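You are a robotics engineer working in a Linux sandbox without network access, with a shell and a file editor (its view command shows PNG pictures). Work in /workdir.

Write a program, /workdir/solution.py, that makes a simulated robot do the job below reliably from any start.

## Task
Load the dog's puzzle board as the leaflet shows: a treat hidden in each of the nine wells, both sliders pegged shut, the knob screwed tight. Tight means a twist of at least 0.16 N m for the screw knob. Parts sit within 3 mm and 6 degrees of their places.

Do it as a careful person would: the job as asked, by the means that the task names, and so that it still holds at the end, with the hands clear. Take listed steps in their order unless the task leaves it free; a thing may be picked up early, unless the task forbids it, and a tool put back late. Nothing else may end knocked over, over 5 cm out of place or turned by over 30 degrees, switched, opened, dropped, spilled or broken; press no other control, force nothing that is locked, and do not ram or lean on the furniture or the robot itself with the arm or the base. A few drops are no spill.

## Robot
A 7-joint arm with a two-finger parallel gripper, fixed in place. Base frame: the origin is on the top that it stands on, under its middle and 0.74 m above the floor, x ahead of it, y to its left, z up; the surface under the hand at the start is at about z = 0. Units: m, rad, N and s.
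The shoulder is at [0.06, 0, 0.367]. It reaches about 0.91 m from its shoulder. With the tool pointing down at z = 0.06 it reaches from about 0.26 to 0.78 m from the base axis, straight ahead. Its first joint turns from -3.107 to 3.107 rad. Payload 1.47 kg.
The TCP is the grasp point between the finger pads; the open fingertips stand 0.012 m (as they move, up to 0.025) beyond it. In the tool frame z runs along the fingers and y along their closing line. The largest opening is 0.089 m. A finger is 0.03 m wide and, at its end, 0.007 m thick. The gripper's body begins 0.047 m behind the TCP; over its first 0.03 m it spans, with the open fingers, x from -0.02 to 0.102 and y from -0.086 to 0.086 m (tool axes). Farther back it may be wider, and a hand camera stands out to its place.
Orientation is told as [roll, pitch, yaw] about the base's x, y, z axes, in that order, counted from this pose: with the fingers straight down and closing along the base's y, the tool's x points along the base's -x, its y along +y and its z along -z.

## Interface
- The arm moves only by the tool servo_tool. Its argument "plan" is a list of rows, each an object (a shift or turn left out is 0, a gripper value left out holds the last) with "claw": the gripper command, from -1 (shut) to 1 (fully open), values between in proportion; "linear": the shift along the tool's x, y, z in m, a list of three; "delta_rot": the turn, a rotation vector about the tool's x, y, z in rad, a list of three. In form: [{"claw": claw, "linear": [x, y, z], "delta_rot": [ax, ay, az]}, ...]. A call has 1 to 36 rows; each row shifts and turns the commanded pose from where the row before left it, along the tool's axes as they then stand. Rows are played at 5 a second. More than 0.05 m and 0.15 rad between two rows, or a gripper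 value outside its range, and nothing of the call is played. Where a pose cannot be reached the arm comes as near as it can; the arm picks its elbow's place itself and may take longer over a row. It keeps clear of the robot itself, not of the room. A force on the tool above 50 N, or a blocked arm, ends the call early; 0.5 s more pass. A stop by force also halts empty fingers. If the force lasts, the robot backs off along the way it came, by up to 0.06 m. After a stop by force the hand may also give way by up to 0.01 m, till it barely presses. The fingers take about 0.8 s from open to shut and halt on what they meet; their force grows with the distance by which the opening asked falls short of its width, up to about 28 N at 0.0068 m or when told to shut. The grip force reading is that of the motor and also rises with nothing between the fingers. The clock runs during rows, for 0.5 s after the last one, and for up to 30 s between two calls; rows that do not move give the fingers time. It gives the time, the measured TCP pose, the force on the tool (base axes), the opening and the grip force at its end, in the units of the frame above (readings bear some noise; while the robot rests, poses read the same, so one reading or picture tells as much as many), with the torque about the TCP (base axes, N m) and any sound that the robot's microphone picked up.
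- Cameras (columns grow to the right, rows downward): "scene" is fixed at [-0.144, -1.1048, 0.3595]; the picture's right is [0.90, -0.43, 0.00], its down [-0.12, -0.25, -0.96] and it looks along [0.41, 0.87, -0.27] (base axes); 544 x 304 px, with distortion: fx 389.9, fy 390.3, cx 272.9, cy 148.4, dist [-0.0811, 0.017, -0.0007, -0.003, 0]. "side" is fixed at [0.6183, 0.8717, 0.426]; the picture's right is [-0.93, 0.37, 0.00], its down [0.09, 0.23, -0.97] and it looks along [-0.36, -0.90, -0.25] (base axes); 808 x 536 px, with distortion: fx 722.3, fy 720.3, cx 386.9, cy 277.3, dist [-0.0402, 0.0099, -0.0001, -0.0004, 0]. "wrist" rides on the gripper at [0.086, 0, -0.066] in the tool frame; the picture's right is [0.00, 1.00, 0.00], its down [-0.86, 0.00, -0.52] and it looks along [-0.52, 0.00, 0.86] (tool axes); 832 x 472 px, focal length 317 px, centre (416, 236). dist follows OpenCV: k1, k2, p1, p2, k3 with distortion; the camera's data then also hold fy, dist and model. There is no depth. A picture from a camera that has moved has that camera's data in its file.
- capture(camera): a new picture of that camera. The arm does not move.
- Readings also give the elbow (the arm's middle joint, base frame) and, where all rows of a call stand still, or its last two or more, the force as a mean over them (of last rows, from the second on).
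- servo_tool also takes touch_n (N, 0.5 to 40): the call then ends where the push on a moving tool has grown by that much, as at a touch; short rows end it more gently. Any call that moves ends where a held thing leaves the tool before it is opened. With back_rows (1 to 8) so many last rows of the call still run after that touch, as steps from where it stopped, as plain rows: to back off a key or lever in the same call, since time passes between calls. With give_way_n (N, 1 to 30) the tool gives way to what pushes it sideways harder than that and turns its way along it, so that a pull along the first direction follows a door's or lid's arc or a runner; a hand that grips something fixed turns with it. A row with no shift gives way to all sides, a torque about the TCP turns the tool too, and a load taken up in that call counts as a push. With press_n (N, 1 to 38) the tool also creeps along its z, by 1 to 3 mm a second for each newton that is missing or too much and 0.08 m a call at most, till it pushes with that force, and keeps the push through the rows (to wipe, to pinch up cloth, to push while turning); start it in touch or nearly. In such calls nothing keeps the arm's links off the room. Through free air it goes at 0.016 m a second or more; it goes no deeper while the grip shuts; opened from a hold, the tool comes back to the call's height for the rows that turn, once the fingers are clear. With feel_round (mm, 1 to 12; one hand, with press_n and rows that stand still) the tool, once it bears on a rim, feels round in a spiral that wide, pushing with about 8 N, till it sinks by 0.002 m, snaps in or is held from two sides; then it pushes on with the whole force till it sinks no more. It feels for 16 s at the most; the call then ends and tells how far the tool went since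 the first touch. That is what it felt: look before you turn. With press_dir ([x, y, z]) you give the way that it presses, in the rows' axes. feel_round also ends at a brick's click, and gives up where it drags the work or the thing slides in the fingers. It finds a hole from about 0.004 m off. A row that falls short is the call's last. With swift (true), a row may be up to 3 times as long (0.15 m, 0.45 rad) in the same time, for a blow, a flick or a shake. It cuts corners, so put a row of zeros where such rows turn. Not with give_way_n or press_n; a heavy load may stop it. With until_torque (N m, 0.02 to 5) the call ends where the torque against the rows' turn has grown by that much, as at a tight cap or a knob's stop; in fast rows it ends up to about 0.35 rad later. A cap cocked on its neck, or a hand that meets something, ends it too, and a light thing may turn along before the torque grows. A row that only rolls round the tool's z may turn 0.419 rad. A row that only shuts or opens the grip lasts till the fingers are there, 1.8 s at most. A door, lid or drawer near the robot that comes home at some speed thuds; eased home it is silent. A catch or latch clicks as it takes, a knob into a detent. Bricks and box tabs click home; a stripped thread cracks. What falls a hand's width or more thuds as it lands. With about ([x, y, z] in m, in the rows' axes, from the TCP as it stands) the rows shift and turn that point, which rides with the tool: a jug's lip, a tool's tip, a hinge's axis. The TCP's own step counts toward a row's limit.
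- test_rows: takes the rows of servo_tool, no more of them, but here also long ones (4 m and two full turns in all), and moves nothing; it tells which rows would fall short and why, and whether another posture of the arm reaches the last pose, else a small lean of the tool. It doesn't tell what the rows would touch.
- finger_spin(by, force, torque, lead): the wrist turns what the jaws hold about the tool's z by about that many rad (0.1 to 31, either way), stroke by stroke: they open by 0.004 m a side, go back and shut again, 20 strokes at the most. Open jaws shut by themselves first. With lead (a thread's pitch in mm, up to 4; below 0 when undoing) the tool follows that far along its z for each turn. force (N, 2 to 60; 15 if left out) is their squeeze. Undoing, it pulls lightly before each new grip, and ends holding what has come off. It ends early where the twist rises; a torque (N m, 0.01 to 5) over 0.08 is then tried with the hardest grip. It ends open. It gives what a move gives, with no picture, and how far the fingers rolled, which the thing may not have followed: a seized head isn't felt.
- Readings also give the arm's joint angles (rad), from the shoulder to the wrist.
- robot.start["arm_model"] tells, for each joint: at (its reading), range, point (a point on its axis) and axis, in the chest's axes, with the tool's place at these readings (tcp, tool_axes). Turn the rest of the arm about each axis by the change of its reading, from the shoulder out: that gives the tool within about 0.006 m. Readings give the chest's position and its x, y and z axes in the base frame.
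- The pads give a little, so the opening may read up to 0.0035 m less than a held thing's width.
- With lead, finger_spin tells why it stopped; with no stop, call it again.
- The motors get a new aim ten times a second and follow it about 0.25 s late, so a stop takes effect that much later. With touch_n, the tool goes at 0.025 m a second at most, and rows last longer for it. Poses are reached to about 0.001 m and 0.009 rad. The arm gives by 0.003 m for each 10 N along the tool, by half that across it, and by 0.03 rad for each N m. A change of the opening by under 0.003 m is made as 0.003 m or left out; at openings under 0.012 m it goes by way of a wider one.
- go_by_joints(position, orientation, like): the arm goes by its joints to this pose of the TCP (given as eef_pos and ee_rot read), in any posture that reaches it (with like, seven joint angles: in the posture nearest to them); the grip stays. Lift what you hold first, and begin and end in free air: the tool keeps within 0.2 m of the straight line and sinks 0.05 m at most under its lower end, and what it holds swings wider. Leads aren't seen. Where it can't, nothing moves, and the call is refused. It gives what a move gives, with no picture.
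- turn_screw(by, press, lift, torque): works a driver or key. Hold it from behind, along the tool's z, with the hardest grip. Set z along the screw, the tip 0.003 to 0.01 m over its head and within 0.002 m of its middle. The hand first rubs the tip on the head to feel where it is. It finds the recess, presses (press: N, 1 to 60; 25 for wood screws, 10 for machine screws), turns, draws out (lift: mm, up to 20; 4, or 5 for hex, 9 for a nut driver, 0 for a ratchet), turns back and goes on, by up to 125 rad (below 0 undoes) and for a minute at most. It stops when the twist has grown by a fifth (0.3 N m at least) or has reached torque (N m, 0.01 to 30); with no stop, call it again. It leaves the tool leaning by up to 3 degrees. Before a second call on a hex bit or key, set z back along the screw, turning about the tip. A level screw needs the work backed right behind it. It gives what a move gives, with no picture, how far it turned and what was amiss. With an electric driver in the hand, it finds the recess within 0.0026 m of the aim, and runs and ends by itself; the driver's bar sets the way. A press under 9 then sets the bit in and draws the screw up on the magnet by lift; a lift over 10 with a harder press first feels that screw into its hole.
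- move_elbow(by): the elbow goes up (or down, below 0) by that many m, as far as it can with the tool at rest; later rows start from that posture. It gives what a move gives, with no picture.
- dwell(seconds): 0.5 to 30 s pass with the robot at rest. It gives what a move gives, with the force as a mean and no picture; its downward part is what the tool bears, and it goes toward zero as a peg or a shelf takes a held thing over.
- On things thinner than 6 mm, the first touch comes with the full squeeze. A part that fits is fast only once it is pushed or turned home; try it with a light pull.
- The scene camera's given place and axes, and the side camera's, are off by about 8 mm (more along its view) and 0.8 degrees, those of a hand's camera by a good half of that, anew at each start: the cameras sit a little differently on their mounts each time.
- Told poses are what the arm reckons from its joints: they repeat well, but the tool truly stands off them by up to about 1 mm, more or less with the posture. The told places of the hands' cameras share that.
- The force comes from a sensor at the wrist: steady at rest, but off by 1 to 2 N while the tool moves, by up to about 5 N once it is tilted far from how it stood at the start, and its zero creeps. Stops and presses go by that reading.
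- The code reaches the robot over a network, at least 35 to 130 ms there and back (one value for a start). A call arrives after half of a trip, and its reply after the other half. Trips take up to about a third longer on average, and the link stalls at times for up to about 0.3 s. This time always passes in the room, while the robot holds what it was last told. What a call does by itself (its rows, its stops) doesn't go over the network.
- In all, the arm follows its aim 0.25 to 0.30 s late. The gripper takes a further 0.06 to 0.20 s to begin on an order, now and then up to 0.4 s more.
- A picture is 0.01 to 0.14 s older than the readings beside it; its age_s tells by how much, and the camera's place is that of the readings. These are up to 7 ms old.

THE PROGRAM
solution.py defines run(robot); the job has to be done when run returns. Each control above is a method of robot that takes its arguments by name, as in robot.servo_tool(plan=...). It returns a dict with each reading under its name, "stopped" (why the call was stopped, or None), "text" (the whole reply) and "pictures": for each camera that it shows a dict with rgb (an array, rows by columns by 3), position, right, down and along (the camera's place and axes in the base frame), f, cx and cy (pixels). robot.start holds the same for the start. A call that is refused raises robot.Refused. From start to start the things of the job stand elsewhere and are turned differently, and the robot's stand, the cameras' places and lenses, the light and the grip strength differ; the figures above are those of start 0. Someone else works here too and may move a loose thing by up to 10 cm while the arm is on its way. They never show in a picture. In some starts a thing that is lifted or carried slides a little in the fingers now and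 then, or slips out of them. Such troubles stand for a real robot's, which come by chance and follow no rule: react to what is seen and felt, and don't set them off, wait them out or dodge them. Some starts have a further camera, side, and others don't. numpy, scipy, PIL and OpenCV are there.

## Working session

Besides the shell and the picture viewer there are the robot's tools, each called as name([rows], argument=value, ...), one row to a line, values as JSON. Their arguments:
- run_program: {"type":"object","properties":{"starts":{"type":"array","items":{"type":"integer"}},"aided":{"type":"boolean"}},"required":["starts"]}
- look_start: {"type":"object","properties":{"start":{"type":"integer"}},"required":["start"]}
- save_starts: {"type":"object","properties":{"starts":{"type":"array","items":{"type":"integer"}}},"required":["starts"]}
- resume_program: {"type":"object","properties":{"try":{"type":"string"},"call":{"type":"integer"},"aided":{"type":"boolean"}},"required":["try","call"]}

Start 0 reads:
clock: 0.0
eef_pos: [0.073, -0.3829, 0.2734]
ee_rot: [0.0, 0.0, 0.0]
contact_force: [0.0, 0.0, 0.0]
wrist_torque: [0.0, 0.0, 0.0]
opening: 0.0889
grip_force: 0.0
joint angles: [-1.614, -0.222, 0.075, 2.438, 0.021, 0.925, 1.588]
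elbow: [0.0651, 0.013, 0.6639]
chest position: [-0.0, 0.0001, 0.3672]
chest axes: [[1.0, 0.0, 0.0], [0.0, 1.0, 0.0], [0.0, 0.0, 1.0]]
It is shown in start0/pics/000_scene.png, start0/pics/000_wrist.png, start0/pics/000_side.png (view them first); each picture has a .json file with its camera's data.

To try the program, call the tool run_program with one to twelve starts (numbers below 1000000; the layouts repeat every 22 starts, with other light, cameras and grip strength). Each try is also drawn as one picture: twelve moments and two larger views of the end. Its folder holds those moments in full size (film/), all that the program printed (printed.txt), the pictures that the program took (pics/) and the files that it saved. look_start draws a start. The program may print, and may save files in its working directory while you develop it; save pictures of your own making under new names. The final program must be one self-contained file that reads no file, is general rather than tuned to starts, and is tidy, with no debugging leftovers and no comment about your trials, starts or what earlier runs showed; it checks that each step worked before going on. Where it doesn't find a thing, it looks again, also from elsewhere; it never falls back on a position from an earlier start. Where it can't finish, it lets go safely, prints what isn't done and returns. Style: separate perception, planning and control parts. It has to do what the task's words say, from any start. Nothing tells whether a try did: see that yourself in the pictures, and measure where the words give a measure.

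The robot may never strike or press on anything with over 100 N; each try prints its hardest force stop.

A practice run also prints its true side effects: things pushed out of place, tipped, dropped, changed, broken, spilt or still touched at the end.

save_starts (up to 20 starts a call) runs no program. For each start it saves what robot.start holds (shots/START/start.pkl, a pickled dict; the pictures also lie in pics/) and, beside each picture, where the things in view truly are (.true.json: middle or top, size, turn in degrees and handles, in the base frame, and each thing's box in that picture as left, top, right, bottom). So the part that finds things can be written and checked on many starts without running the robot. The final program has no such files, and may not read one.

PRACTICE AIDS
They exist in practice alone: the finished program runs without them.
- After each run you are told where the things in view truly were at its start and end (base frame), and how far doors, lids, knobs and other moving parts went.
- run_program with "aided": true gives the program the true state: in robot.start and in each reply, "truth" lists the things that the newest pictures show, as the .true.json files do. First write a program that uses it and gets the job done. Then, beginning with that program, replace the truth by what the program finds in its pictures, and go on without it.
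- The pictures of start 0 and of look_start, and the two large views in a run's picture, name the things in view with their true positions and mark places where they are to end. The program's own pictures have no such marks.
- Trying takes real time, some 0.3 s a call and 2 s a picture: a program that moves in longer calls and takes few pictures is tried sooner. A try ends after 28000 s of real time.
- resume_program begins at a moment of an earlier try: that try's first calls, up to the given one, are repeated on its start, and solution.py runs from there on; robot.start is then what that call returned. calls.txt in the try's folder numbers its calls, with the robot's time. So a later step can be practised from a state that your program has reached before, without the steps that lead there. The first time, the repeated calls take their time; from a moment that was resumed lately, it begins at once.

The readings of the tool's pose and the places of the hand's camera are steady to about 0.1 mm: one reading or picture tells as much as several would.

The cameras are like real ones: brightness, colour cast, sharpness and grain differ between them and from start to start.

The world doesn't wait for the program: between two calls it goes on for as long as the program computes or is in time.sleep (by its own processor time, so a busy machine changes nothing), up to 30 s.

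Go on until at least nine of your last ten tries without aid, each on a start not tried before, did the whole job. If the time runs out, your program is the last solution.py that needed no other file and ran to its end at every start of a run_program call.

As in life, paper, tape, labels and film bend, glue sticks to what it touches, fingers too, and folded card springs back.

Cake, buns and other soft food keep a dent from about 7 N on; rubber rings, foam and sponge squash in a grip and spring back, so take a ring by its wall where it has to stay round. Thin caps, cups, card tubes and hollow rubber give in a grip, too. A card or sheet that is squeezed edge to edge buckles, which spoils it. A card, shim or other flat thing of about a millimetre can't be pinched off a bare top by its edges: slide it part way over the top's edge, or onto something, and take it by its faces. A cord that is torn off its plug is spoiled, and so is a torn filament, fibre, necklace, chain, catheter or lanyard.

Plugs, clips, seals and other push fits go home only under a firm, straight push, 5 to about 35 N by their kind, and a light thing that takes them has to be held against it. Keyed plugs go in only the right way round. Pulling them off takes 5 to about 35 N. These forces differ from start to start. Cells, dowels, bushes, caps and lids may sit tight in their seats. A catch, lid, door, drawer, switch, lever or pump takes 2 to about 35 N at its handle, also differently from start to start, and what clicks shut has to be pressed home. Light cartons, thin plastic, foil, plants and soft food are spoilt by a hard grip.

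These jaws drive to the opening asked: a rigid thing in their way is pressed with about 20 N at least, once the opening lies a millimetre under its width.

```bash
cd /workdir; ls -laR . | head -50; cat start0/pics/*.json; nproc; python3 -V
```

```text
.:
total 16
drwxr-xr-x  4 agent agent 4096 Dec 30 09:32 .
drwxr-xr-x 22 root  root  4096 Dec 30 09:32 ..
drwxr-xr-x  2 agent agent 4096 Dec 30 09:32 pics
drwxr-xr-x  3 agent agent 4096 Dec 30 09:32 start0

./pics:
total 8
drwxr-xr-x 2 agent agent 4096 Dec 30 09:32 .
drwxr-xr-x 4 agent agent 4096 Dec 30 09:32 ..

./start0:
total 12
drwxr-xr-x 3 agent agent 4096 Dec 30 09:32 .
drwxr-xr-x 4 agent agent 4096 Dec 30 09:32 ..
drwxr-xr-x 2 agent agent 4096 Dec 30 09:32 pics

./start0/pics:
total 1328
drwxr-xr-x 2 agent agent   4096 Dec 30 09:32 .
drwxr-xr-x 3 agent agent   4096 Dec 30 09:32 ..
-rw-r--r-- 1 agent agent    276 Jan  1  1970 000_scene.json
-rw-r--r-- 1 agent agent 221724 Jan  1  1970 000_scene.png
-rw-r--r-- 1 agent agent    276 Jan  1  1970 000_side.json
-rw-r--r-- 1 agent agent 605188 Jan  1  1970 000_side.png
-rw-r--r-- 1 agent agent    194 Jan  1  1970 000_wrist.json
-rw-r--r-- 1 agent agent 505121 Jan  1  1970 000_wrist.png
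{"position": [-0.144, -1.1048, 0.3595], "right": [0.9038, -0.428, 0.0], "down": [-0.1172, -0.2474, -0.9618], "along": [0.4117, 0.8693, -0.2737], "f": 389.9, "cx": 272.9, "cy": 148.4, "fy": 390.3, "dist": [-0.0811, 0.017, -0.0007, -0.003, 0], "model": "radial", "age_s": 0.037}{"position": [0.6183, 0.8717, 0.426], "right": [-0.929, 0.3701, 0.0], "down": [0.0927, 0.2327, -0.9681], "along": [-0.3583, -0.8994, -0.2504], "f": 722.3, "cx": 386.9, "cy": 277.3, "fy": 720.3, "dist": [-0.0402, 0.0099, -0.0001, -0.0004, 0], "model": "radial", "age_s": 0.042}{"position": [-0.0139, -0.3826, 0.3402], "right": [0.0016, 1.0, 0.0003], "down": [0.856, -0.0014, 0.517], "along": [0.517, -0.0006, -0.856], "f": 317.1, "cx": 416.0, "cy": 236.0, "age_s": 0.045}2
Python 3.13.15
```

View /workdir/start0/pics/000_scene.png

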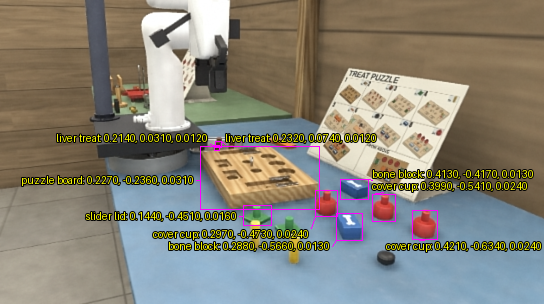

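View /workdir/start0/pics/000_wrist.png

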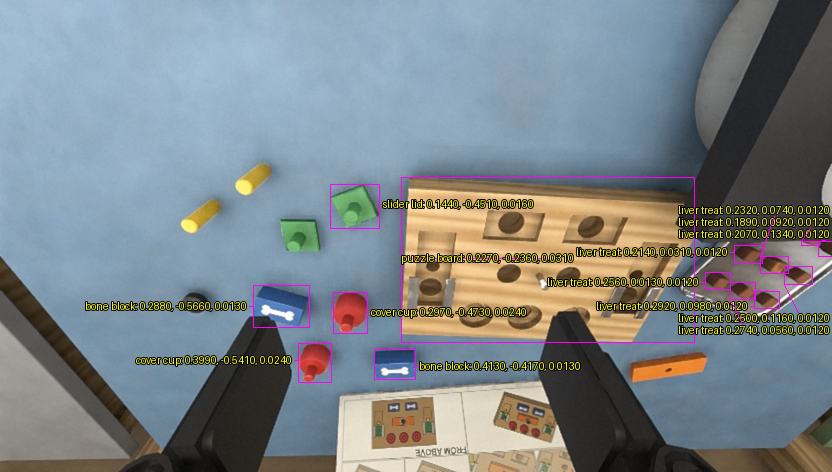

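View /workdir/start0/pics/000_side.png

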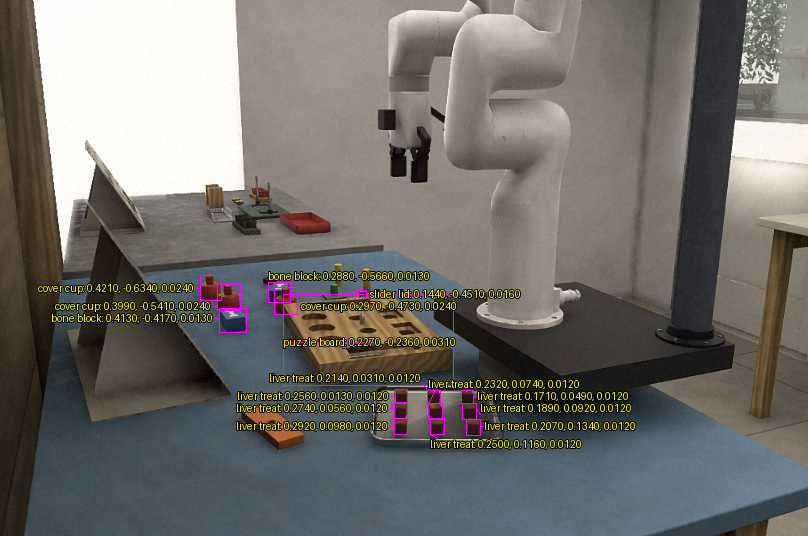

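save_starts(starts=[0,1,2,3,4,5,6,7,8,9,10,11,12,13,14,15,16,17,18,19])

```text
shots/0: start.pkl, pics/000_scene.true.json, pics/000_wrist.true.json, pics/000_side.true.json
shots/1: start.pkl, pics/000_scene.true.json, pics/000_wrist.true.json, pics/000_side.true.json
shots/2: start.pkl, pics/000_scene.true.json, pics/000_wrist.true.json, pics/000_side.true.json
shots/3: start.pkl, pics/000_scene.true.json, pics/000_wrist.true.json, pics/000_side.true.json
shots/4: start.pkl, pics/000_scene.true.json, pics/000_wrist.true.json, pics/000_side.true.json
shots/5: start.pkl, pics/000_scene.true.json, pics/000_wrist.true.json, pics/000_side.true.json
shots/6: start.pkl, pics/000_scene.true.json, pics/000_wrist.true.json, pics/000_side.true.json
shots/7: start.pkl, pics/000_scene.true.json, pics/000_wrist.true.json, pics/000_side.true.json
shots/8: start.pkl, pics/000_scene.true.json, pics/000_wrist.true.json, pics/000_side.true.json
shots/9: start.pkl, pics/000_scene.true.json, pics/000_wrist.true.json, pics/000_side.true.json
shots/10: start.pkl, pics/000_scene.true.json, pics/000_wrist.true.json, pics/000_side.true.json
shots/11: start.pkl, pics/000_scene.true.json, pics/000_wrist.true.json, pics/000_side.true.json
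shots/12: start.pkl, pics/000_scene.true.json, pics/000_wrist.true.json, pics/000_side.true.json
shots/13: start.pkl, pics/000_scene.true.json, pics/000_wrist.true.json, pics/000_side.true.json
shots/14: start.pkl, pics/000_scene.true.json, pics/000_wrist.true.json, pics/000_side.true.json
shots/15: start.pkl, pics/000_scene.true.json, pics/000_wrist.true.json, pics/000_side.true.json
shots/16: start.pkl, pics/000_scene.true.json, pics/000_wrist.true.json, pics/000_side.true.json
shots/17: start.pkl, pics/000_scene.true.json, pics/000_wrist.true.json, pics/000_side.true.json
shots/18: start.pkl, pics/000_scene.true.json, pics/000_wrist.true.json, pics/000_side.true.json
shots/19: start.pkl, pics/000_scene.true.json, pics/000_wrist.true.json, pics/000_side.true.json
```

```bash
cd /workdir; ls -R shots | head -40; free -g; pip list 2>/dev/null
```

```text
shots:
0
1
10
11
12
13
14
15
16
17
18
19
2
3
4
5
6
7
8
9

shots/0:
pics
start.pkl

shots/0/pics:
000_scene.json
000_scene.png
000_scene.true.json
000_side.json
000_side.png
000_side.true.json
000_wrist.json
000_wrist.png
000_wrist.true.json

shots/1:
pics
start.pkl
               total        used        free      shared  buff/cache   available
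Mem:               3           0           3           0           0           3
Swap:              0           0           0
```

```bash
cd /workdir; cat shots/0/pics/000_wrist.true.json; echo; python3 -c "
import pickle
d=pickle.load(open('shots/0/start.pkl','rb'))
for k,v in d.items():
    if k=='pictures':
        for c,p in v.items(): print(c,{a:(b if a!='rgb' else b.shape) for a,b in p.items()})
    else: print(k,v)
import numpy,scipy,cv2,PIL
print(numpy.__version__,scipy.__version__,cv2.__version__,PIL.__version__)
"; python3 -c "import matplotlib" ; which gcc g++
```

```text
{"time_s": 0.0, "things": [{"name": "puzzle board", "centre": [0.227, -0.236, 0.031], "size": [0.32, 0.21, 0.062], "yaw": -94.0, "tilt": 0, "foot_top_z": [0.0, 0.062], "box": [401, 177, 694, 342]}, {"name": "liver treat", "centre": [0.207, 0.134, 0.012], "size": [0.016, 0.016, 0.016], "yaw": -124.0, "tilt": 0, "foot_top_z": [0.004, 0.02], "box": [818, 241, 832, 256]}, {"name": "liver treat", "centre": [0.189, 0.092, 0.012], "size": [0.016, 0.016, 0.016], "yaw": -107.0, "tilt": 0, "foot_top_z": [0.004, 0.02], "box": [801, 241, 819, 245]}, {"name": "liver treat", "centre": [0.171, 0.049, 0.012], "size": [0.016, 0.016, 0.016], "yaw": -113.0, "tilt": 0, "foot_top_z": [0.004, 0.02]}, {"name": "liver treat", "centre": [0.25, 0.116, 0.012], "size": [0.016, 0.016, 0.016], "yaw": -119.0, "tilt": 0, "foot_top_z": [0.004, 0.02], "box": [784, 266, 812, 284]}, {"name": "liver treat", "centre": [0.232, 0.074, 0.012], "size": [0.016, 0.016, 0.016], "yaw": -102.0, "tilt": 0, "foot_top_z": [0.004, 0.02], "box": [760, 256, 788, 273]}, {"name": "liver treat", "centre": [0.214, 0.031, 0.012], "size": [0.016, 0.016, 0.016], "yaw": -108.0, "tilt": 0, "foot_top_z": [0.004, 0.02], "box": [734, 245, 762, 263]}, {"name":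 "liver treat", "centre": [0.292, 0.098, 0.012], "size": [0.016, 0.016, 0.016], "yaw": -114.0, "tilt": 0, "foot_top_z": [0.004, 0.02], "box": [754, 291, 779, 308]}, {"name": "liver treat", "centre": [0.274, 0.056, 0.012], "size": [0.016, 0.016, 0.016], "yaw": -120.0, "tilt": 0, "foot_top_z": [0.004, 0.02], "box": [730, 282, 755, 299]}, {"name": "liver treat", "centre": [0.256, 0.013, 0.012], "size": [0.016, 0.016, 0.016], "yaw": -103.0, "tilt": 0, "foot_top_z": [0.004, 0.02], "box": [705, 272, 730, 289]}, {"name": "cover cup", "centre": [0.297, -0.473, 0.024], "size": [0.044, 0.044, 0.048], "yaw": 29.0, "tilt": 0, "foot_top_z": [0.0, 0.048], "box": [333, 292, 367, 333]}, {"name": "cover cup", "centre": [0.399, -0.541, 0.024], "size": [0.044, 0.044, 0.048], "yaw": -9.0, "tilt": 0, "foot_top_z": [0.0, 0.048], "box": [298, 343, 331, 382]}, {"name": "cover cup", "centre": [0.421, -0.634, 0.024], "size": [0.044, 0.044, 0.048], "yaw": 10.0, "tilt": 0, "foot_top_z": [0.0, 0.048]}, {"name": "bone block", "centre": [0.413, -0.417, 0.013], "size": [0.061, 0.035, 0.026], "yaw": -87.0, "tilt": 0, "foot_top_z": [0.0, 0.026], "box": [374, 349, 415, 379]}, {"name": "bone block", "centre": [0.288, -0.566, 0.013], "size": [0.061, 0.035, 0.026], "yaw": -112.0, "tilt": 0, "foot_top_z": [0.0, 0.026], "box": [253, 285, 309, 327]}, {"name": "slider lid", "centre": [0.144, -0.451, 0.016], "size": [0.041, 0.041, 0.031], "yaw": -69.0, "tilt": 0, "foot_top_z": [0.0, 0.031], "box": [330, 184, 379, 228]}]}
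stopped None
text clock: 0.0
eef_pos: [0.073, -0.3829, 0.2734]
ee_rot: [0.0, 0.0, 0.0]
contact_force: [0.0, 0.0, 0.0]
wrist_torque: [0.0, 0.0, 0.0]
opening: 0.0889
grip_force: 0.0
joint angles: [-1.614, -0.222, 0.075, 2.438, 0.021, 0.925, 1.588]
elbow: [0.0651, 0.013, 0.6639]
chest position: [-0.0, 0.0001, 0.3672]
chest axes: [[1.0, 0.0, 0.0], [0.0, 1.0, 0.0], [0.0, 0.0, 1.0]]
clock 0.0
eef_pos [0.073, -0.3829, 0.2734]
ee_rot [0.0, 0.0, 0.0]
contact_force [0.0, 0.0, 0.0]
wrist_torque [0.0, 0.0, 0.0]
opening 0.0889
grip_force 0.0
joint angles [-1.614, -0.222, 0.075, 2.438, 0.021, 0.925, 1.588]
elbow [0.0651, 0.013, 0.6639]
chest position [-0.0, 0.0001, 0.3672]
chest axes [[1.0, 0.0, 0.0], [0.0, 1.0, 0.0], [0.0, 0.0, 1.0]]
scene {'position': array([-0.144 , -1.1048,  0.3595]), 'right': array([ 0.9038, -0.428 ,  0.    ]), 'down': array([-0.1172, -0.2474, -0.9618]), 'along': array([ 0.4117,  0.8693, -0.2737]), 'f': 389.9, 'cx': 272.9, 'cy': 148.4, 'fy': 390.3, 'dist': array([-0.0811,  0.017 , -0.0007, -0.003 ,  0.    ]), 'model': 'radial', 'age_s': 0.037, 'rgb': (304, 544, 3)}
wrist {'position': array([-0.0139, -0.3826,  0.3402]), 'right': array([1.6e-03, 1.0e+00, 3.0e-04]), 'down': array([ 0.856 , -0.0014,  0.517 ]), 'along': array([ 5.17e-01, -6.00e-04, -8.56e-01]), 'f': 317.1, 'cx': 416.0, 'cy': 236.0, 'age_s': 0.045, 'rgb': (472, 832, 3)}
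side {'position': array([0.6183, 0.8717, 0.426 ]), 'right': array([-0.929 ,  0.3701,  0.    ]), 'down': array([ 0.0927,  0.2327, -0.9681]), 'along': array([-0.3583, -0.8994, -0.2504]), 'f': 722.3, 'cx': 386.9, 'cy': 277.3, 'fy': 720.3, 'dist': array([-0.0402,  0.0099, -0.0001, -0.0004,  0.    ]), 'model': 'radial', 'age_s': 0.042, 'rgb': (536, 808, 3)}
arm_model {'at': [-1.61373, -0.22218, 0.07505, 2.43805, 0.02007, 0.92468, 1.58912], 'range': [[-3.05433, 3.05433], [-2.02458, 2.05949], [-3.05433, 3.05433], [-0.05236, 3.15905], [-3.05433, 3.05433], [-1.65806, 3.10669], [-3.05433, 3.05433]], 'point': [[0.06, 0.0, 0.0], [0.06, 0.0, 0.0], [0.0628, 0.0645, 0.2858], [0.0645, 0.0133, 0.2974], [0.0718, -0.3068, 0.1532], [0.0718, -0.3068, 0.1532], [0.0732, -0.3829, 0.0563]], 'axis': [[0.0, 0.0, 1.0], [0.9991, -0.0429, 0.0], [0.0095, 0.2202, 0.9754], [0.9994, 0.0302, -0.0165], [0.0142, -0.7987, -0.6015], [0.9998, 0.0181, -0.0005], [-0.0004, -0.0007, -1.0]], 'slides': [False, False, False, False, False, False, False], 'tcp': [0.0731, -0.383, -0.0935], 'tool_axes': [[-1.0, 0.0001, 0.0004], [0.0001, 1.0, -0.0007], [-0.0004, -0.0007, -1.0]]}
2.3.5 1.16.1 4.12.0 12.3.0Traceback (most recent call last):
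  File "<string>", line 1, in <module>
    import matplotlib
ModuleNotFoundError: No module named 'matplotlib'
which: no gcc in (/usr/local/sbin:/usr/local/bin:/usr/sbin:/usr/bin:/sbin:/bin)
which: no g++ in (/usr/local/sbin:/usr/local/bin:/usr/sbin:/usr/bin:/sbin:/bin)
```

save_starts(starts=[20,21])

```text
shots/20: start.pkl, pics/000_scene.true.json, pics/000_wrist.true.json, pics/000_side.true.json
shots/21: start.pkl, pics/000_scene.true.json, pics/000_wrist.true.json, pics/000_side.true.json
```

```bash
cd /workdir; cat > /tmp/mont.py <<'E'
import pickle, numpy as np, cv2, json
for name,cam,sz in (('scene','scene',(544,304)),('wrist','wrist',(624,354))):
  for part in range(2):
    ims=[]
    for s in range(part*12,min(22,part*12+12)):
        d=pickle.load(open(f'shots/{s}/start.pkl','rb'))
        im=cv2.resize(d['pictures'][cam]['rgb'][:,:,::-1],sz,interpolation=cv2.INTER_AREA).copy()
        cv2.putText(im,str(s),(5,25),0,0.9,(0,0,255),2)
        ims.append(im)
    while len(ims)%3: ims.append(ims[0]*0)
    cv2.imwrite(f'/tmp/m_{name}{part}.png',np.vstack([np.hstack(ims[i:i+3]) for i in range(0,len(ims),3)]))
for s in range(22):
    d=pickle.load(open(f'shots/{s}/start.pkl','rb'))
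    print(s,d['eef_pos'],d['ee_rot'],d['joint angles'],{c:(p['rgb'].shape[:2],round(p['f']),np.round(p['position'],2).tolist()) for c,p in d['pictures'].items()})
    seen={}
    for c in d['pictures']:
        for t in json.load(open(f'shots/{s}/pics/000_{c}.true.json'))['things']:
            seen[(t['name'],tuple(t['centre']))]=t
    for k,t in sorted(seen.items()):
        if t['name']!='liver treat': print('    ',t['name'],t['centre'],t['size'],t['yaw'],{a:b for a,b in t.items() if a not in('name','centre','size','yaw','box','tilt','foot_top_z')})
    tr=[t['centre'] for t in seen.values() if t['name']=='liver treat']
    print('     treats',len(tr),np.mean(tr,0).round(3) if tr else None)
E
python3 /tmp/mont.py
```

```text
0 [0.073, -0.3829, 0.2734] [0.0, 0.0, 0.0] [-1.614, -0.222, 0.075, 2.438, 0.021, 0.925, 1.588] {'scene': ((304, 544), 390, [-0.14, -1.1, 0.36]), 'wrist': ((472, 832), 317, [-0.01, -0.38, 0.34]), 'side': ((536, 808), 722, [0.62, 0.87, 0.43])}
     bone block [0.288, -0.566, 0.013] [0.061, 0.035, 0.026] -112.0 {}
     bone block [0.413, -0.417, 0.013] [0.061, 0.035, 0.026] -87.0 {}
     cover cup [0.297, -0.473, 0.024] [0.044, 0.044, 0.048] 29.0 {}
     cover cup [0.399, -0.541, 0.024] [0.044, 0.044, 0.048] -9.0 {}
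     cover cup [0.421, -0.634, 0.024] [0.044, 0.044, 0.048] 10.0 {}
     puzzle board [0.227, -0.236, 0.031] [0.32, 0.21, 0.062] -94.0 {}
     slider lid [0.144, -0.451, 0.016] [0.041, 0.041, 0.031] -69.0 {}
     treats 9 [0.232 0.074 0.012]
1 [0.4119, -0.2113, 0.3426] [0.0, 0.0, 0.0] [-0.798, -0.213, 0.239, 2.215, 0.056, 1.133, 2.555] {'scene': ((304, 544), 343, [-0.06, 0.81, 0.46]), 'wrist': ((472, 832), 317, [0.32, -0.21, 0.41]), 'side': ((536, 808), 559, [0.63, 0.36, 0.89])}
     bone block [0.277, -0.265, 0.013] [0.061, 0.035, 0.026] -75.0 {}
     bone block [0.287, -0.17, 0.013] [0.061, 0.035, 0.026] -101.0 {}
     cover cup [0.345, -0.259, 0.024] [0.044, 0.044, 0.048] -8.0 {}
     cover cup [0.392, -0.166, 0.024] [0.044, 0.044, 0.048] -6.0 {}
     cover cup [0.452, -0.348, 0.024] [0.044, 0.044, 0.048] -23.0 {}
     puzzle board [0.31, 0.066, 0.031] [0.32, 0.21, 0.062] -89.0 {}
     slider lid [0.178, -0.141, 0.016] [0.041, 0.041, 0.031] -89.0 {}
     treats 9 [0.239 0.341 0.012]
2 [0.4327, -0.2446, 0.2785] [-0.002, 0.002, -0.002] [-0.628, -0.023, 0.049, 2.213, 0.0, 0.951, 2.564] {'scene': ((304, 544), 290, [-0.13, -0.86, 0.8]), 'wrist': ((472, 832), 317, [0.35, -0.24, 0.35]), 'side': ((536, 808), 596, [0.38, 0.51, 0.53])}
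     bone block [0.268, -0.504, 0.013] [0.061, 0.035, 0.026] -101.0 {}
     bone block [0.293, -0.605, 0.013] [0.061, 0.035, 0.026] -86.0 {}
     cover cup [0.393, -0.49, 0.024] [0.044, 0.044, 0.048] 8.0 {}
     cover cup [0.413, -0.568, 0.024] [0.044, 0.044, 0.048] -7.0 {}
     cover cup [0.486, -0.521, 0.024] [0.044, 0.044, 0.048] -2.0 {}
     puzzle board [0.245, -0.262, 0.031] [0.32, 0.21, 0.062] -109.0 {}
     slider lid [0.19, -0.495, 0.016] [0.041, 0.041, 0.031] -98.0 {}
     treats 9 [0.234 0.042 0.012]
3 [0.4849, -0.2234, 0.2605] [0.0, 0.0, 0.0] [-0.456, 0.11, -0.03, 2.11, 0.003, 0.922, 2.656] {'scene': ((304, 544), 387, [-0.1, -1.15, 0.39]), 'wrist': ((472, 832), 317, [0.4, -0.22, 0.33]), 'side': ((536, 808), 629, [0.43, 0.55, 0.44])}
     bone block [0.272, -0.48, 0.013] [0.061, 0.035, 0.026] -95.0 {}
     bone block [0.297, -0.565, 0.013] [0.061, 0.035, 0.026] -89.0 {}
     cover cup [0.343, -0.458, 0.024] [0.044, 0.044, 0.048] 7.0 {}
     cover cup [0.357, -0.565, 0.024] [0.044, 0.044, 0.048] 2.0 {}
     cover cup [0.436, -0.659, 0.024] [0.044, 0.044, 0.048] -1.0 {}
     puzzle board [0.224, -0.244, 0.031] [0.32, 0.21, 0.062] -84.0 {}
     slider lid [0.214, -0.484, 0.016] [0.041, 0.041, 0.031] -92.0 {}
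     treats 9 [0.234 0.057 0.012]
4 [0.2087, -0.3448, 0.3056] [0.0, 0.0, 0.002] [-1.269, -0.293, 0.099, 2.405, 0.033, 1.028, 1.95] {'scene': ((304, 544), 391, [-0.08, 1.09, 0.55]), 'wrist': ((472, 832), 317, [0.12, -0.35, 0.37]), 'side': ((536, 808), 430, [0.33, 0.02, 1.08])}
     bone block [0.269, -0.407, 0.013] [0.061, 0.035, 0.026] -96.0 {}
     bone block [0.27, -0.305, 0.013] [0.061, 0.035, 0.026] -66.0 {}
     cover cup [0.347, -0.372, 0.024] [0.044, 0.044, 0.048] 4.0 {}
     cover cup [0.385, -0.297, 0.024] [0.044, 0.044, 0.048] -7.0 {}
     cover cup [0.485, -0.373, 0.024] [0.044, 0.044, 0.048] 37.0 {}
     puzzle board [0.275, -0.067, 0.031] [0.32, 0.21, 0.062] -100.0 {}
     slider lid [0.069, -0.203, 0.016] [0.041, 0.041, 0.031] -123.0 {}
     treats 9 [0.215 0.236 0.012]
5 [0.3943, -0.0528, 0.3592] [0.0, -0.002, -0.002] [-1.391, -0.902, 0.902, 2.344, 0.668, 1.485, 2.351] {'scene': ((304, 544), 391, [-0.09, 1.22, 0.49]), 'wrist': ((472, 832), 317, [0.31, -0.05, 0.43]), 'side': ((536, 808), 524, [0.32, -0.03, 1.07])}
     bone block [0.292, -0.278, 0.013] [0.061, 0.035, 0.026] -100.0 {}
     bone block [0.297, -0.151, 0.013] [0.061, 0.035, 0.026] -84.0 {}
     cover cup [0.354, -0.235, 0.024] [0.044, 0.044, 0.048] 6.0 {}
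     cover cup [0.364, -0.167, 0.024] [0.044, 0.044, 0.048] 6.0 {}
     cover cup [0.378, -0.311, 0.024] [0.044, 0.044, 0.048] 32.0 {}
     puzzle board [0.266, 0.065, 0.031] [0.32, 0.21, 0.062] -94.0 {}
     slider lid [0.13, -0.204, 0.016] [0.041, 0.041, 0.031] -119.0 {}
     treats 9 [0.209 0.359 0.012]
6 [0.4609, 0.1292, 0.3101] [0.0, 0.0, 0.0] [1.726, -0.559, -1.246, 2.213, -0.571, 1.187, -2.374] {'scene': ((304, 544), 354, [-0.1, 0.94, 0.49]), 'wrist': ((472, 832), 317, [0.37, 0.13, 0.38]), 'side': ((536, 808), 510, [0.27, 0.39, 1.06])}
     bone block [0.268, -0.057, 0.013] [0.061, 0.035, 0.026] -87.0 {}
     bone block [0.287, -0.144, 0.013] [0.061, 0.035, 0.026] -108.0 {}
     cover cup [0.366, -0.143, 0.024] [0.044, 0.044, 0.048] -26.0 {}
     cover cup [0.415, -0.262, 0.024] [0.044, 0.044, 0.048] -11.0 {}
     cover cup [0.421, 0.001, 0.024] [0.044, 0.044, 0.048] -1.0 {}
     puzzle board [0.248, 0.159, 0.031] [0.32, 0.21, 0.062] -88.0 {}
     slider lid [0.154, -0.07, 0.016] [0.041, 0.041, 0.031] -117.0 {}
     treats 9 [0.227 0.477 0.012]
7 [0.4363, -0.1064, 0.3585] [0.002, 0.0, -0.002] [-0.75, -0.312, 0.426, 2.239, 0.138, 1.192, 2.747] {'scene': ((304, 544), 390, [-0.45, -0.82, 1.03]), 'wrist': ((472, 832), 317, [0.35, -0.11, 0.42]), 'side': ((536, 808), 662, [-0.44, -0.71, 0.4])}
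     bone block [0.605, -0.269, 0.013] [0.061, 0.035, 0.026] 0.0 {}
     bone block [0.689, -0.283, 0.013] [0.061, 0.035, 0.026] -7.0 {}
     cover cup [0.575, -0.1, 0.024] [0.044, 0.044, 0.048] 83.0 {}
     cover cup [0.644, -0.063, 0.024] [0.044, 0.044, 0.048] 104.0 {}
     cover cup [0.724, -0.117, 0.024] [0.044, 0.044, 0.048] 121.0 {}
     puzzle board [0.349, -0.311, 0.031] [0.32, 0.21, 0.062] -4.0 {}
     slider lid [0.577, -0.449, 0.016] [0.041, 0.041, 0.031] -6.0 {}
     treats 9 [ 0.062 -0.416  0.012]
8 [0.4613, -0.0399, 0.3168] [0.002, 0.0, 0.0] [1.454, 1.03, -1.953, 2.211, 0.923, 1.52, 2.295] {'scene': ((304, 544), 271, [-0.15, -0.64, 0.9]), 'wrist': ((472, 832), 317, [0.38, -0.04, 0.38]), 'side': ((536, 808), 722, [0.52, -0.57, 1.36])}
     bone block [0.27, -0.513, 0.013] [0.061, 0.035, 0.026] -98.0 {}
     bone block [0.276, -0.409, 0.013] [0.061, 0.035, 0.026] -103.0 {}
     cover cup [0.397, -0.55, 0.024] [0.044, 0.044, 0.048] 17.0 {}
     cover cup [0.431, -0.38, 0.024] [0.044, 0.044, 0.048] 2.0 {}
     cover cup [0.433, -0.448, 0.024] [0.044, 0.044, 0.048] -34.0 {}
     puzzle board [0.238, -0.169, 0.031] [0.32, 0.21, 0.062] -89.0 {}
     slider lid [0.093, -0.377, 0.016] [0.041, 0.041, 0.031] -57.0 {}
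     treats 9 [0.21  0.172 0.012]
9 [0.4539, 0.0904, 0.2877] [0.0, 0.0, 0.0] [1.566, -0.555, -1.213, 2.311, -0.581, 1.119, -2.452] {'scene': ((304, 544), 337, [0.63, 0.85, 0.68]), 'wrist': ((472, 832), 317, [0.37, 0.09, 0.35]), 'side': ((536, 808), 722, [0.29, 0.32, 1.06])}
     bone block [0.275, -0.115, 0.013] [0.061, 0.035, 0.026] -152.0 {}
     bone block [0.338, -0.06, 0.013] [0.061, 0.035, 0.026] -147.0 {}
     cover cup [0.343, -0.155, 0.024] [0.044, 0.044, 0.048] -33.0 {}
     cover cup [0.37, -0.275, 0.024] [0.044, 0.044, 0.048] -23.0 {}
     cover cup [0.403, -0.113, 0.024] [0.044, 0.044, 0.048] -46.0 {}
     puzzle board [0.465, 0.128, 0.031] [0.32, 0.21, 0.062] -135.0 {}
     slider lid [0.288, 0.019, 0.016] [0.041, 0.041, 0.031] -141.0 {}
     treats 9 [0.664 0.349 0.012]
10 [0.1462, -0.3546, 0.3172] [0.0, 0.0, 0.0] [-1.424, -0.344, 0.086, 2.414, 0.033, 1.07, 1.782] {'scene': ((304, 544), 359, [0.52, 0.7, 0.65]), 'wrist': ((472, 832), 317, [0.06, -0.35, 0.38]), 'side': ((536, 808), 689, [-0.4, 0.53, 0.65])}
     bone block [0.268, -0.417, 0.013] [0.061, 0.035, 0.026] -86.0 {}
     bone block [0.276, -0.309, 0.013] [0.061, 0.035, 0.026] -102.0 {}
     cover cup [0.349, -0.282, 0.024] [0.044, 0.044, 0.048] -16.0 {}
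     cover cup [0.472, -0.441, 0.024] [0.044, 0.044, 0.048] -6.0 {}
     cover cup [0.489, -0.295, 0.024] [0.044, 0.044, 0.048] -24.0 {}
     puzzle board [0.293, -0.042, 0.031] [0.32, 0.21, 0.062] -83.0 {}
     slider lid [0.094, -0.177, 0.016] [0.041, 0.041, 0.031] -79.0 {}
     treats 9 [0.189 0.252 0.012]
11 [0.4436, -0.1322, 0.2886] [0.002, 0.002, 0.0] [-0.916, -0.197, 0.562, 2.334, 0.127, 0.979, 2.707] {'scene': ((304, 544), 355, [-0.02, -0.91, 1.21]), 'wrist': ((472, 832), 317, [0.36, -0.13, 0.36]), 'side': ((536, 808), 707, [-0.04, -0.28, 1.05])}
     bone block [0.284, -0.5, 0.013] [0.061, 0.035, 0.026] -95.0 {}
     bone block [0.286, -0.392, 0.013] [0.061, 0.035, 0.026] -88.0 {}
     cover cup [0.347, -0.472, 0.024] [0.044, 0.044, 0.048] -10.0 {}
     cover cup [0.352, -0.376, 0.024] [0.044, 0.044, 0.048] -7.0 {}
     cover cup [0.438, -0.512, 0.024] [0.044, 0.044, 0.048] 29.0 {}
     locking peg [0.212, -0.496, 0.025] [0.016, 0.016, 0.05] -17.0 {}
     puzzle board [0.247, -0.174, 0.031] [0.32, 0.21, 0.062] -90.0 {}
     slider lid [0.079, -0.32, 0.016] [0.041, 0.041, 0.031] -123.0 {}
     slider lid [0.163, -0.418, 0.016] [0.041, 0.041, 0.031] -59.0 {}
     treats 7 [0.269 0.121 0.012]
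12 [0.2119, -0.3626, 0.3084] [0.0, 0.0, 0.0] [-1.276, -0.234, 0.096, 2.342, 0.026, 1.031, 1.946] {'scene': ((304, 544), 391, [0.5, -0.34, 1.07]), 'wrist': ((472, 832), 317, [0.13, -0.36, 0.37]), 'side': ((536, 808), 582, [-0.22, -0.95, 0.66])}
     bone block [0.282, -0.48, 0.013] [0.061, 0.035, 0.026] -86.0 {}
     bone block [0.286, -0.603, 0.013] [0.061, 0.035, 0.026] -92.0 {}
     cover cup [0.376, -0.568, 0.024] [0.044, 0.044, 0.048] 1.0 {}
     cover cup [0.39, -0.476, 0.024] [0.044, 0.044, 0.048] 3.0 {}
     cover cup [0.402, -0.673, 0.024] [0.044, 0.044, 0.048] -7.0 {}
     puzzle board [0.252, -0.25, 0.031] [0.32, 0.21, 0.062] -103.0 {}
     slider lid [0.193, -0.498, 0.016] [0.041, 0.041, 0.031] -81.0 {}
     treats 9 [0.238 0.058 0.012]
13 [0.441, 0.1408, 0.323] [0.0, 0.0, -0.002] [1.667, -0.572, -1.138, 2.239, -0.552, 1.22, -2.334] {'scene': ((304, 544), 312, [-0.07, 0.64, 0.62]), 'wrist': ((472, 832), 317, [0.35, 0.14, 0.39]), 'side': ((536, 808), 633, [0.34, -0.1, 1.09])}
     bone block [0.268, -0.307, 0.013] [0.061, 0.035, 0.026] -90.0 {}
     bone block [0.277, -0.407, 0.013] [0.061, 0.035, 0.026] -104.0 {}
     cover cup [0.353, -0.293, 0.024] [0.044, 0.044, 0.048] -14.0 {}
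     cover cup [0.375, -0.467, 0.024] [0.044, 0.044, 0.048] 19.0 {}
     cover cup [0.422, -0.298, 0.024] [0.044, 0.044, 0.048] -6.0 {}
     puzzle board [0.27, -0.076, 0.031] [0.32, 0.21, 0.062] -84.0 {}
     slider lid [0.162, -0.288, 0.016] [0.041, 0.041, 0.031] -86.0 {}
     treats 9 [0.224 0.258 0.012]
14 [0.1566, -0.507, 0.3147] [0.0, 0.0, 0.0] [-1.335, 0.164, -0.051, 1.876, 0.009, 1.101, 1.752] {'scene': ((304, 544), 391, [0.93, -0.94, 0.73]), 'wrist': ((472, 832), 317, [0.07, -0.51, 0.38]), 'side': ((536, 808), 658, [-0.47, -0.47, 0.4])}
     bone block [0.61, -0.263, 0.013] [0.061, 0.035, 0.026] 11.0 {}
     bone block [0.711, -0.266, 0.013] [0.061, 0.035, 0.026] 7.0 {}
     cover cup [0.555, -0.124, 0.024] [0.044, 0.044, 0.048] 99.0 {}
     cover cup [0.634, -0.195, 0.024] [0.044, 0.044, 0.048] 104.0 {}
     cover cup [0.735, -0.106, 0.024] [0.044, 0.044, 0.048] 83.0 {}
     puzzle board [0.381, -0.283, 0.031] [0.32, 0.21, 0.062] -2.0 {}
     slider lid [0.594, -0.355, 0.016] [0.041, 0.041, 0.031] 22.0 {}
     treats 9 [ 0.082 -0.379  0.012]
15 [0.2454, -0.3695, 0.3372] [0.002, 0.0, -0.001] [-1.18, -0.19, 0.068, 2.215, 0.016, 1.117, 2.025] {'scene': ((304, 544), 318, [0.58, 0.29, 0.87]), 'wrist': ((472, 832), 317, [0.16, -0.37, 0.4]), 'side': ((536, 808), 642, [0.1, 0.69, 0.41])}
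     bone block [0.278, -0.381, 0.013] [0.061, 0.035, 0.026] -98.0 {}
     bone block [0.284, -0.496, 0.013] [0.061, 0.035, 0.026] -115.0 {}
     cover cup [0.355, -0.363, 0.024] [0.044, 0.044, 0.048] -29.0 {}
     cover cup [0.425, -0.5, 0.024] [0.044, 0.044, 0.048] 34.0 {}
     cover cup [0.439, -0.362, 0.024] [0.044, 0.044, 0.048] -1.0 {}
     puzzle board [0.318, -0.148, 0.031] [0.32, 0.21, 0.062] -95.0 {}
     slider lid [0.107, -0.335, 0.016] [0.041, 0.041, 0.031] -84.0 {}
     treats 9 [0.233 0.155 0.012]
16 [0.1898, -0.4355, 0.2675] [0.0, 0.0, 0.0] [-1.276, 0.019, -0.007, 2.199, 0.0, 0.923, 1.859] {'scene': ((304, 544), 391, [0.42, -0.21, 1.06]), 'wrist': ((472, 832), 317, [0.1, -0.44, 0.33]), 'side': ((536, 808), 722, [-0.21, -1.18, 0.94])}
     bone block [0.278, -0.605, 0.013] [0.061, 0.035, 0.026] -88.0 {}
     bone block [0.278, -0.493, 0.013] [0.061, 0.035, 0.026] -92.0 {}
     cover cup [0.346, -0.65, 0.024] [0.044, 0.044, 0.048] -4.0 {}
     cover cup [0.35, -0.486, 0.024] [0.044, 0.044, 0.048] -23.0 {}
     cover cup [0.423, -0.587, 0.024] [0.044, 0.044, 0.048] -17.0 {}
     puzzle board [0.241, -0.252, 0.031] [0.32, 0.21, 0.062] -78.0 {}
     slider lid [0.19, -0.491, 0.016] [0.041, 0.041, 0.031] -84.0 {}
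     treats 9 [0.226 0.075 0.012]
17 [0.4613, 0.0316, 0.2924] [0.0, 0.0, 0.001] [1.466, -0.642, -1.223, 2.299, -0.654, 1.183, -2.538] {'scene': ((304, 544), 391, [-0.05, 0.85, 1.02]), 'wrist': ((472, 832), 317, [0.37, 0.03, 0.36]), 'side': ((536, 808), 639, [0.33, 0.78, 0.44])}
     bone block [0.267, -0.297, 0.013] [0.061, 0.035, 0.026] -101.0 {}
     bone block [0.27, -0.394, 0.013] [0.061, 0.035, 0.026] -98.0 {}
     cover cup [0.342, -0.309, 0.024] [0.044, 0.044, 0.048] 10.0 {}
     cover cup [0.422, -0.271, 0.024] [0.044, 0.044, 0.048] -10.0 {}
     cover cup [0.458, -0.393, 0.024] [0.044, 0.044, 0.048] 15.0 {}
     puzzle board [0.252, -0.075, 0.031] [0.32, 0.21, 0.062] -84.0 {}
     slider lid [0.163, -0.293, 0.016] [0.041, 0.041, 0.031] -86.0 {}
     treats 9 [0.206 0.258 0.012]
18 [0.4265, -0.1802, 0.3038] [0.0, -0.002, 0.0] [-0.773, -0.187, 0.302, 2.302, 0.066, 1.016, 2.632] {'scene': ((304, 544), 323, [-0.15, -0.88, 0.67]), 'wrist': ((472, 832), 317, [0.34, -0.18, 0.37]), 'side': ((536, 808), 546, [-0.03, -0.41, 1.04])}
     bone block [0.268, -0.408, 0.013] [0.061, 0.035, 0.026] -92.0 {}
     bone block [0.293, -0.491, 0.013] [0.061, 0.035, 0.026] -80.0 {}
     cover cup [0.344, -0.398, 0.024] [0.044, 0.044, 0.048] 3.0 {}
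     cover cup [0.376, -0.469, 0.024] [0.044, 0.044, 0.048] -35.0 {}
     cover cup [0.48, -0.441, 0.024] [0.044, 0.044, 0.048] 2.0 {}
     locking peg [0.184, -0.539, 0.025] [0.016, 0.016, 0.05] 8.0 {}
     puzzle board [0.307, -0.168, 0.031] [0.32, 0.21, 0.062] -78.0 {}
     slider lid [0.097, -0.276, 0.016] [0.041, 0.041, 0.031] -59.0 {}
     treats 8 [0.249 0.169 0.012]
19 [0.3156, -0.1664, 0.311] [0.0, 0.0, 0.0] [-0.918, -0.59, 0.304, 2.597, 0.187, 1.121, 2.396] {'scene': ((304, 544), 374, [0.06, 0.65, 0.49]), 'wrist': ((472, 832), 317, [0.23, -0.17, 0.38]), 'side': ((536, 808), 520, [0.46, -0.11, 1.04])}
     bone block [0.274, -0.376, 0.013] [0.061, 0.035, 0.026] -89.0 {}
     bone block [0.282, -0.462, 0.013] [0.061, 0.035, 0.026] -87.0 {}
     cover cup [0.395, -0.418, 0.024] [0.044, 0.044, 0.048] 6.0 {}
     cover cup [0.465, -0.375, 0.024] [0.044, 0.044, 0.048] 4.0 {}
     cover cup [0.467, -0.502, 0.024] [0.044, 0.044, 0.048] -24.0 {}
     puzzle board [0.306, -0.159, 0.031] [0.32, 0.21, 0.062] -94.0 {}
     slider lid [0.122, -0.307, 0.016] [0.041, 0.041, 0.031] -59.0 {}
     treats 9 [0.243 0.162 0.012]
20 [0.3793, 0.1652, 0.3454] [0.0, 0.0, 0.002] [1.0, -0.433, -0.459, 2.363, -0.202, 1.178, -2.485] {'scene': ((304, 544), 290, [0.24, 0.75, 0.69]), 'wrist': ((472, 832), 317, [0.29, 0.16, 0.41]), 'side': ((536, 808), 554, [-0.07, -0.68, 0.69])}
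     bone block [0.263, -0.257, 0.013] [0.061, 0.035, 0.026] -90.0 {}
     bone block [0.283, -0.15, 0.013] [0.061, 0.035, 0.026] -88.0 {}
     cover cup [0.345, -0.187, 0.024] [0.044, 0.044, 0.048] -22.0 {}
     cover cup [0.351, -0.362, 0.024] [0.044, 0.044, 0.048] -4.0 {}
     cover cup [0.355, -0.26, 0.024] [0.044, 0.044, 0.048] 0.0 {}
     puzzle board [0.248, 0.07, 0.031] [0.32, 0.21, 0.062] -89.0 {}
     slider lid [0.122, -0.187, 0.016] [0.041, 0.041, 0.031] -84.0 {}
     treats 9 [0.231 0.359 0.012]
21 [0.4616, -0.0275, 0.2781] [0.002, 0.0, -0.001] [1.354, -0.672, -1.269, 2.318, -0.702, 1.164, -2.655] {'scene': ((304, 544), 375, [-0.21, 0.81, 1.06]), 'wrist': ((472, 832), 317, [0.38, -0.03, 0.34]), 'side': ((536, 808), 722, [0.81, -0.71, 0.34])}
     bone block [0.483, -0.067, 0.013] [0.061, 0.035, 0.026] -46.0 {}
     bone block [0.557, -0.152, 0.013] [0.061, 0.035, 0.026] -48.0 {}
     cover cup [0.547, -0.008, 0.024] [0.044, 0.044, 0.048] 53.0 {}
     cover cup [0.58, -0.083, 0.024] [0.044, 0.044, 0.048] 57.0 {}
     cover cup [0.652, -0.006, 0.024] [0.044, 0.044, 0.048] 39.0 {}
     puzzle board [0.326, 0.096, 0.031] [0.32, 0.21, 0.062] -34.0 {}
     slider lid [0.413, -0.135, 0.016] [0.041, 0.041, 0.031] -60.0 {}
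     treats 9 [0.048 0.288 0.012]
```

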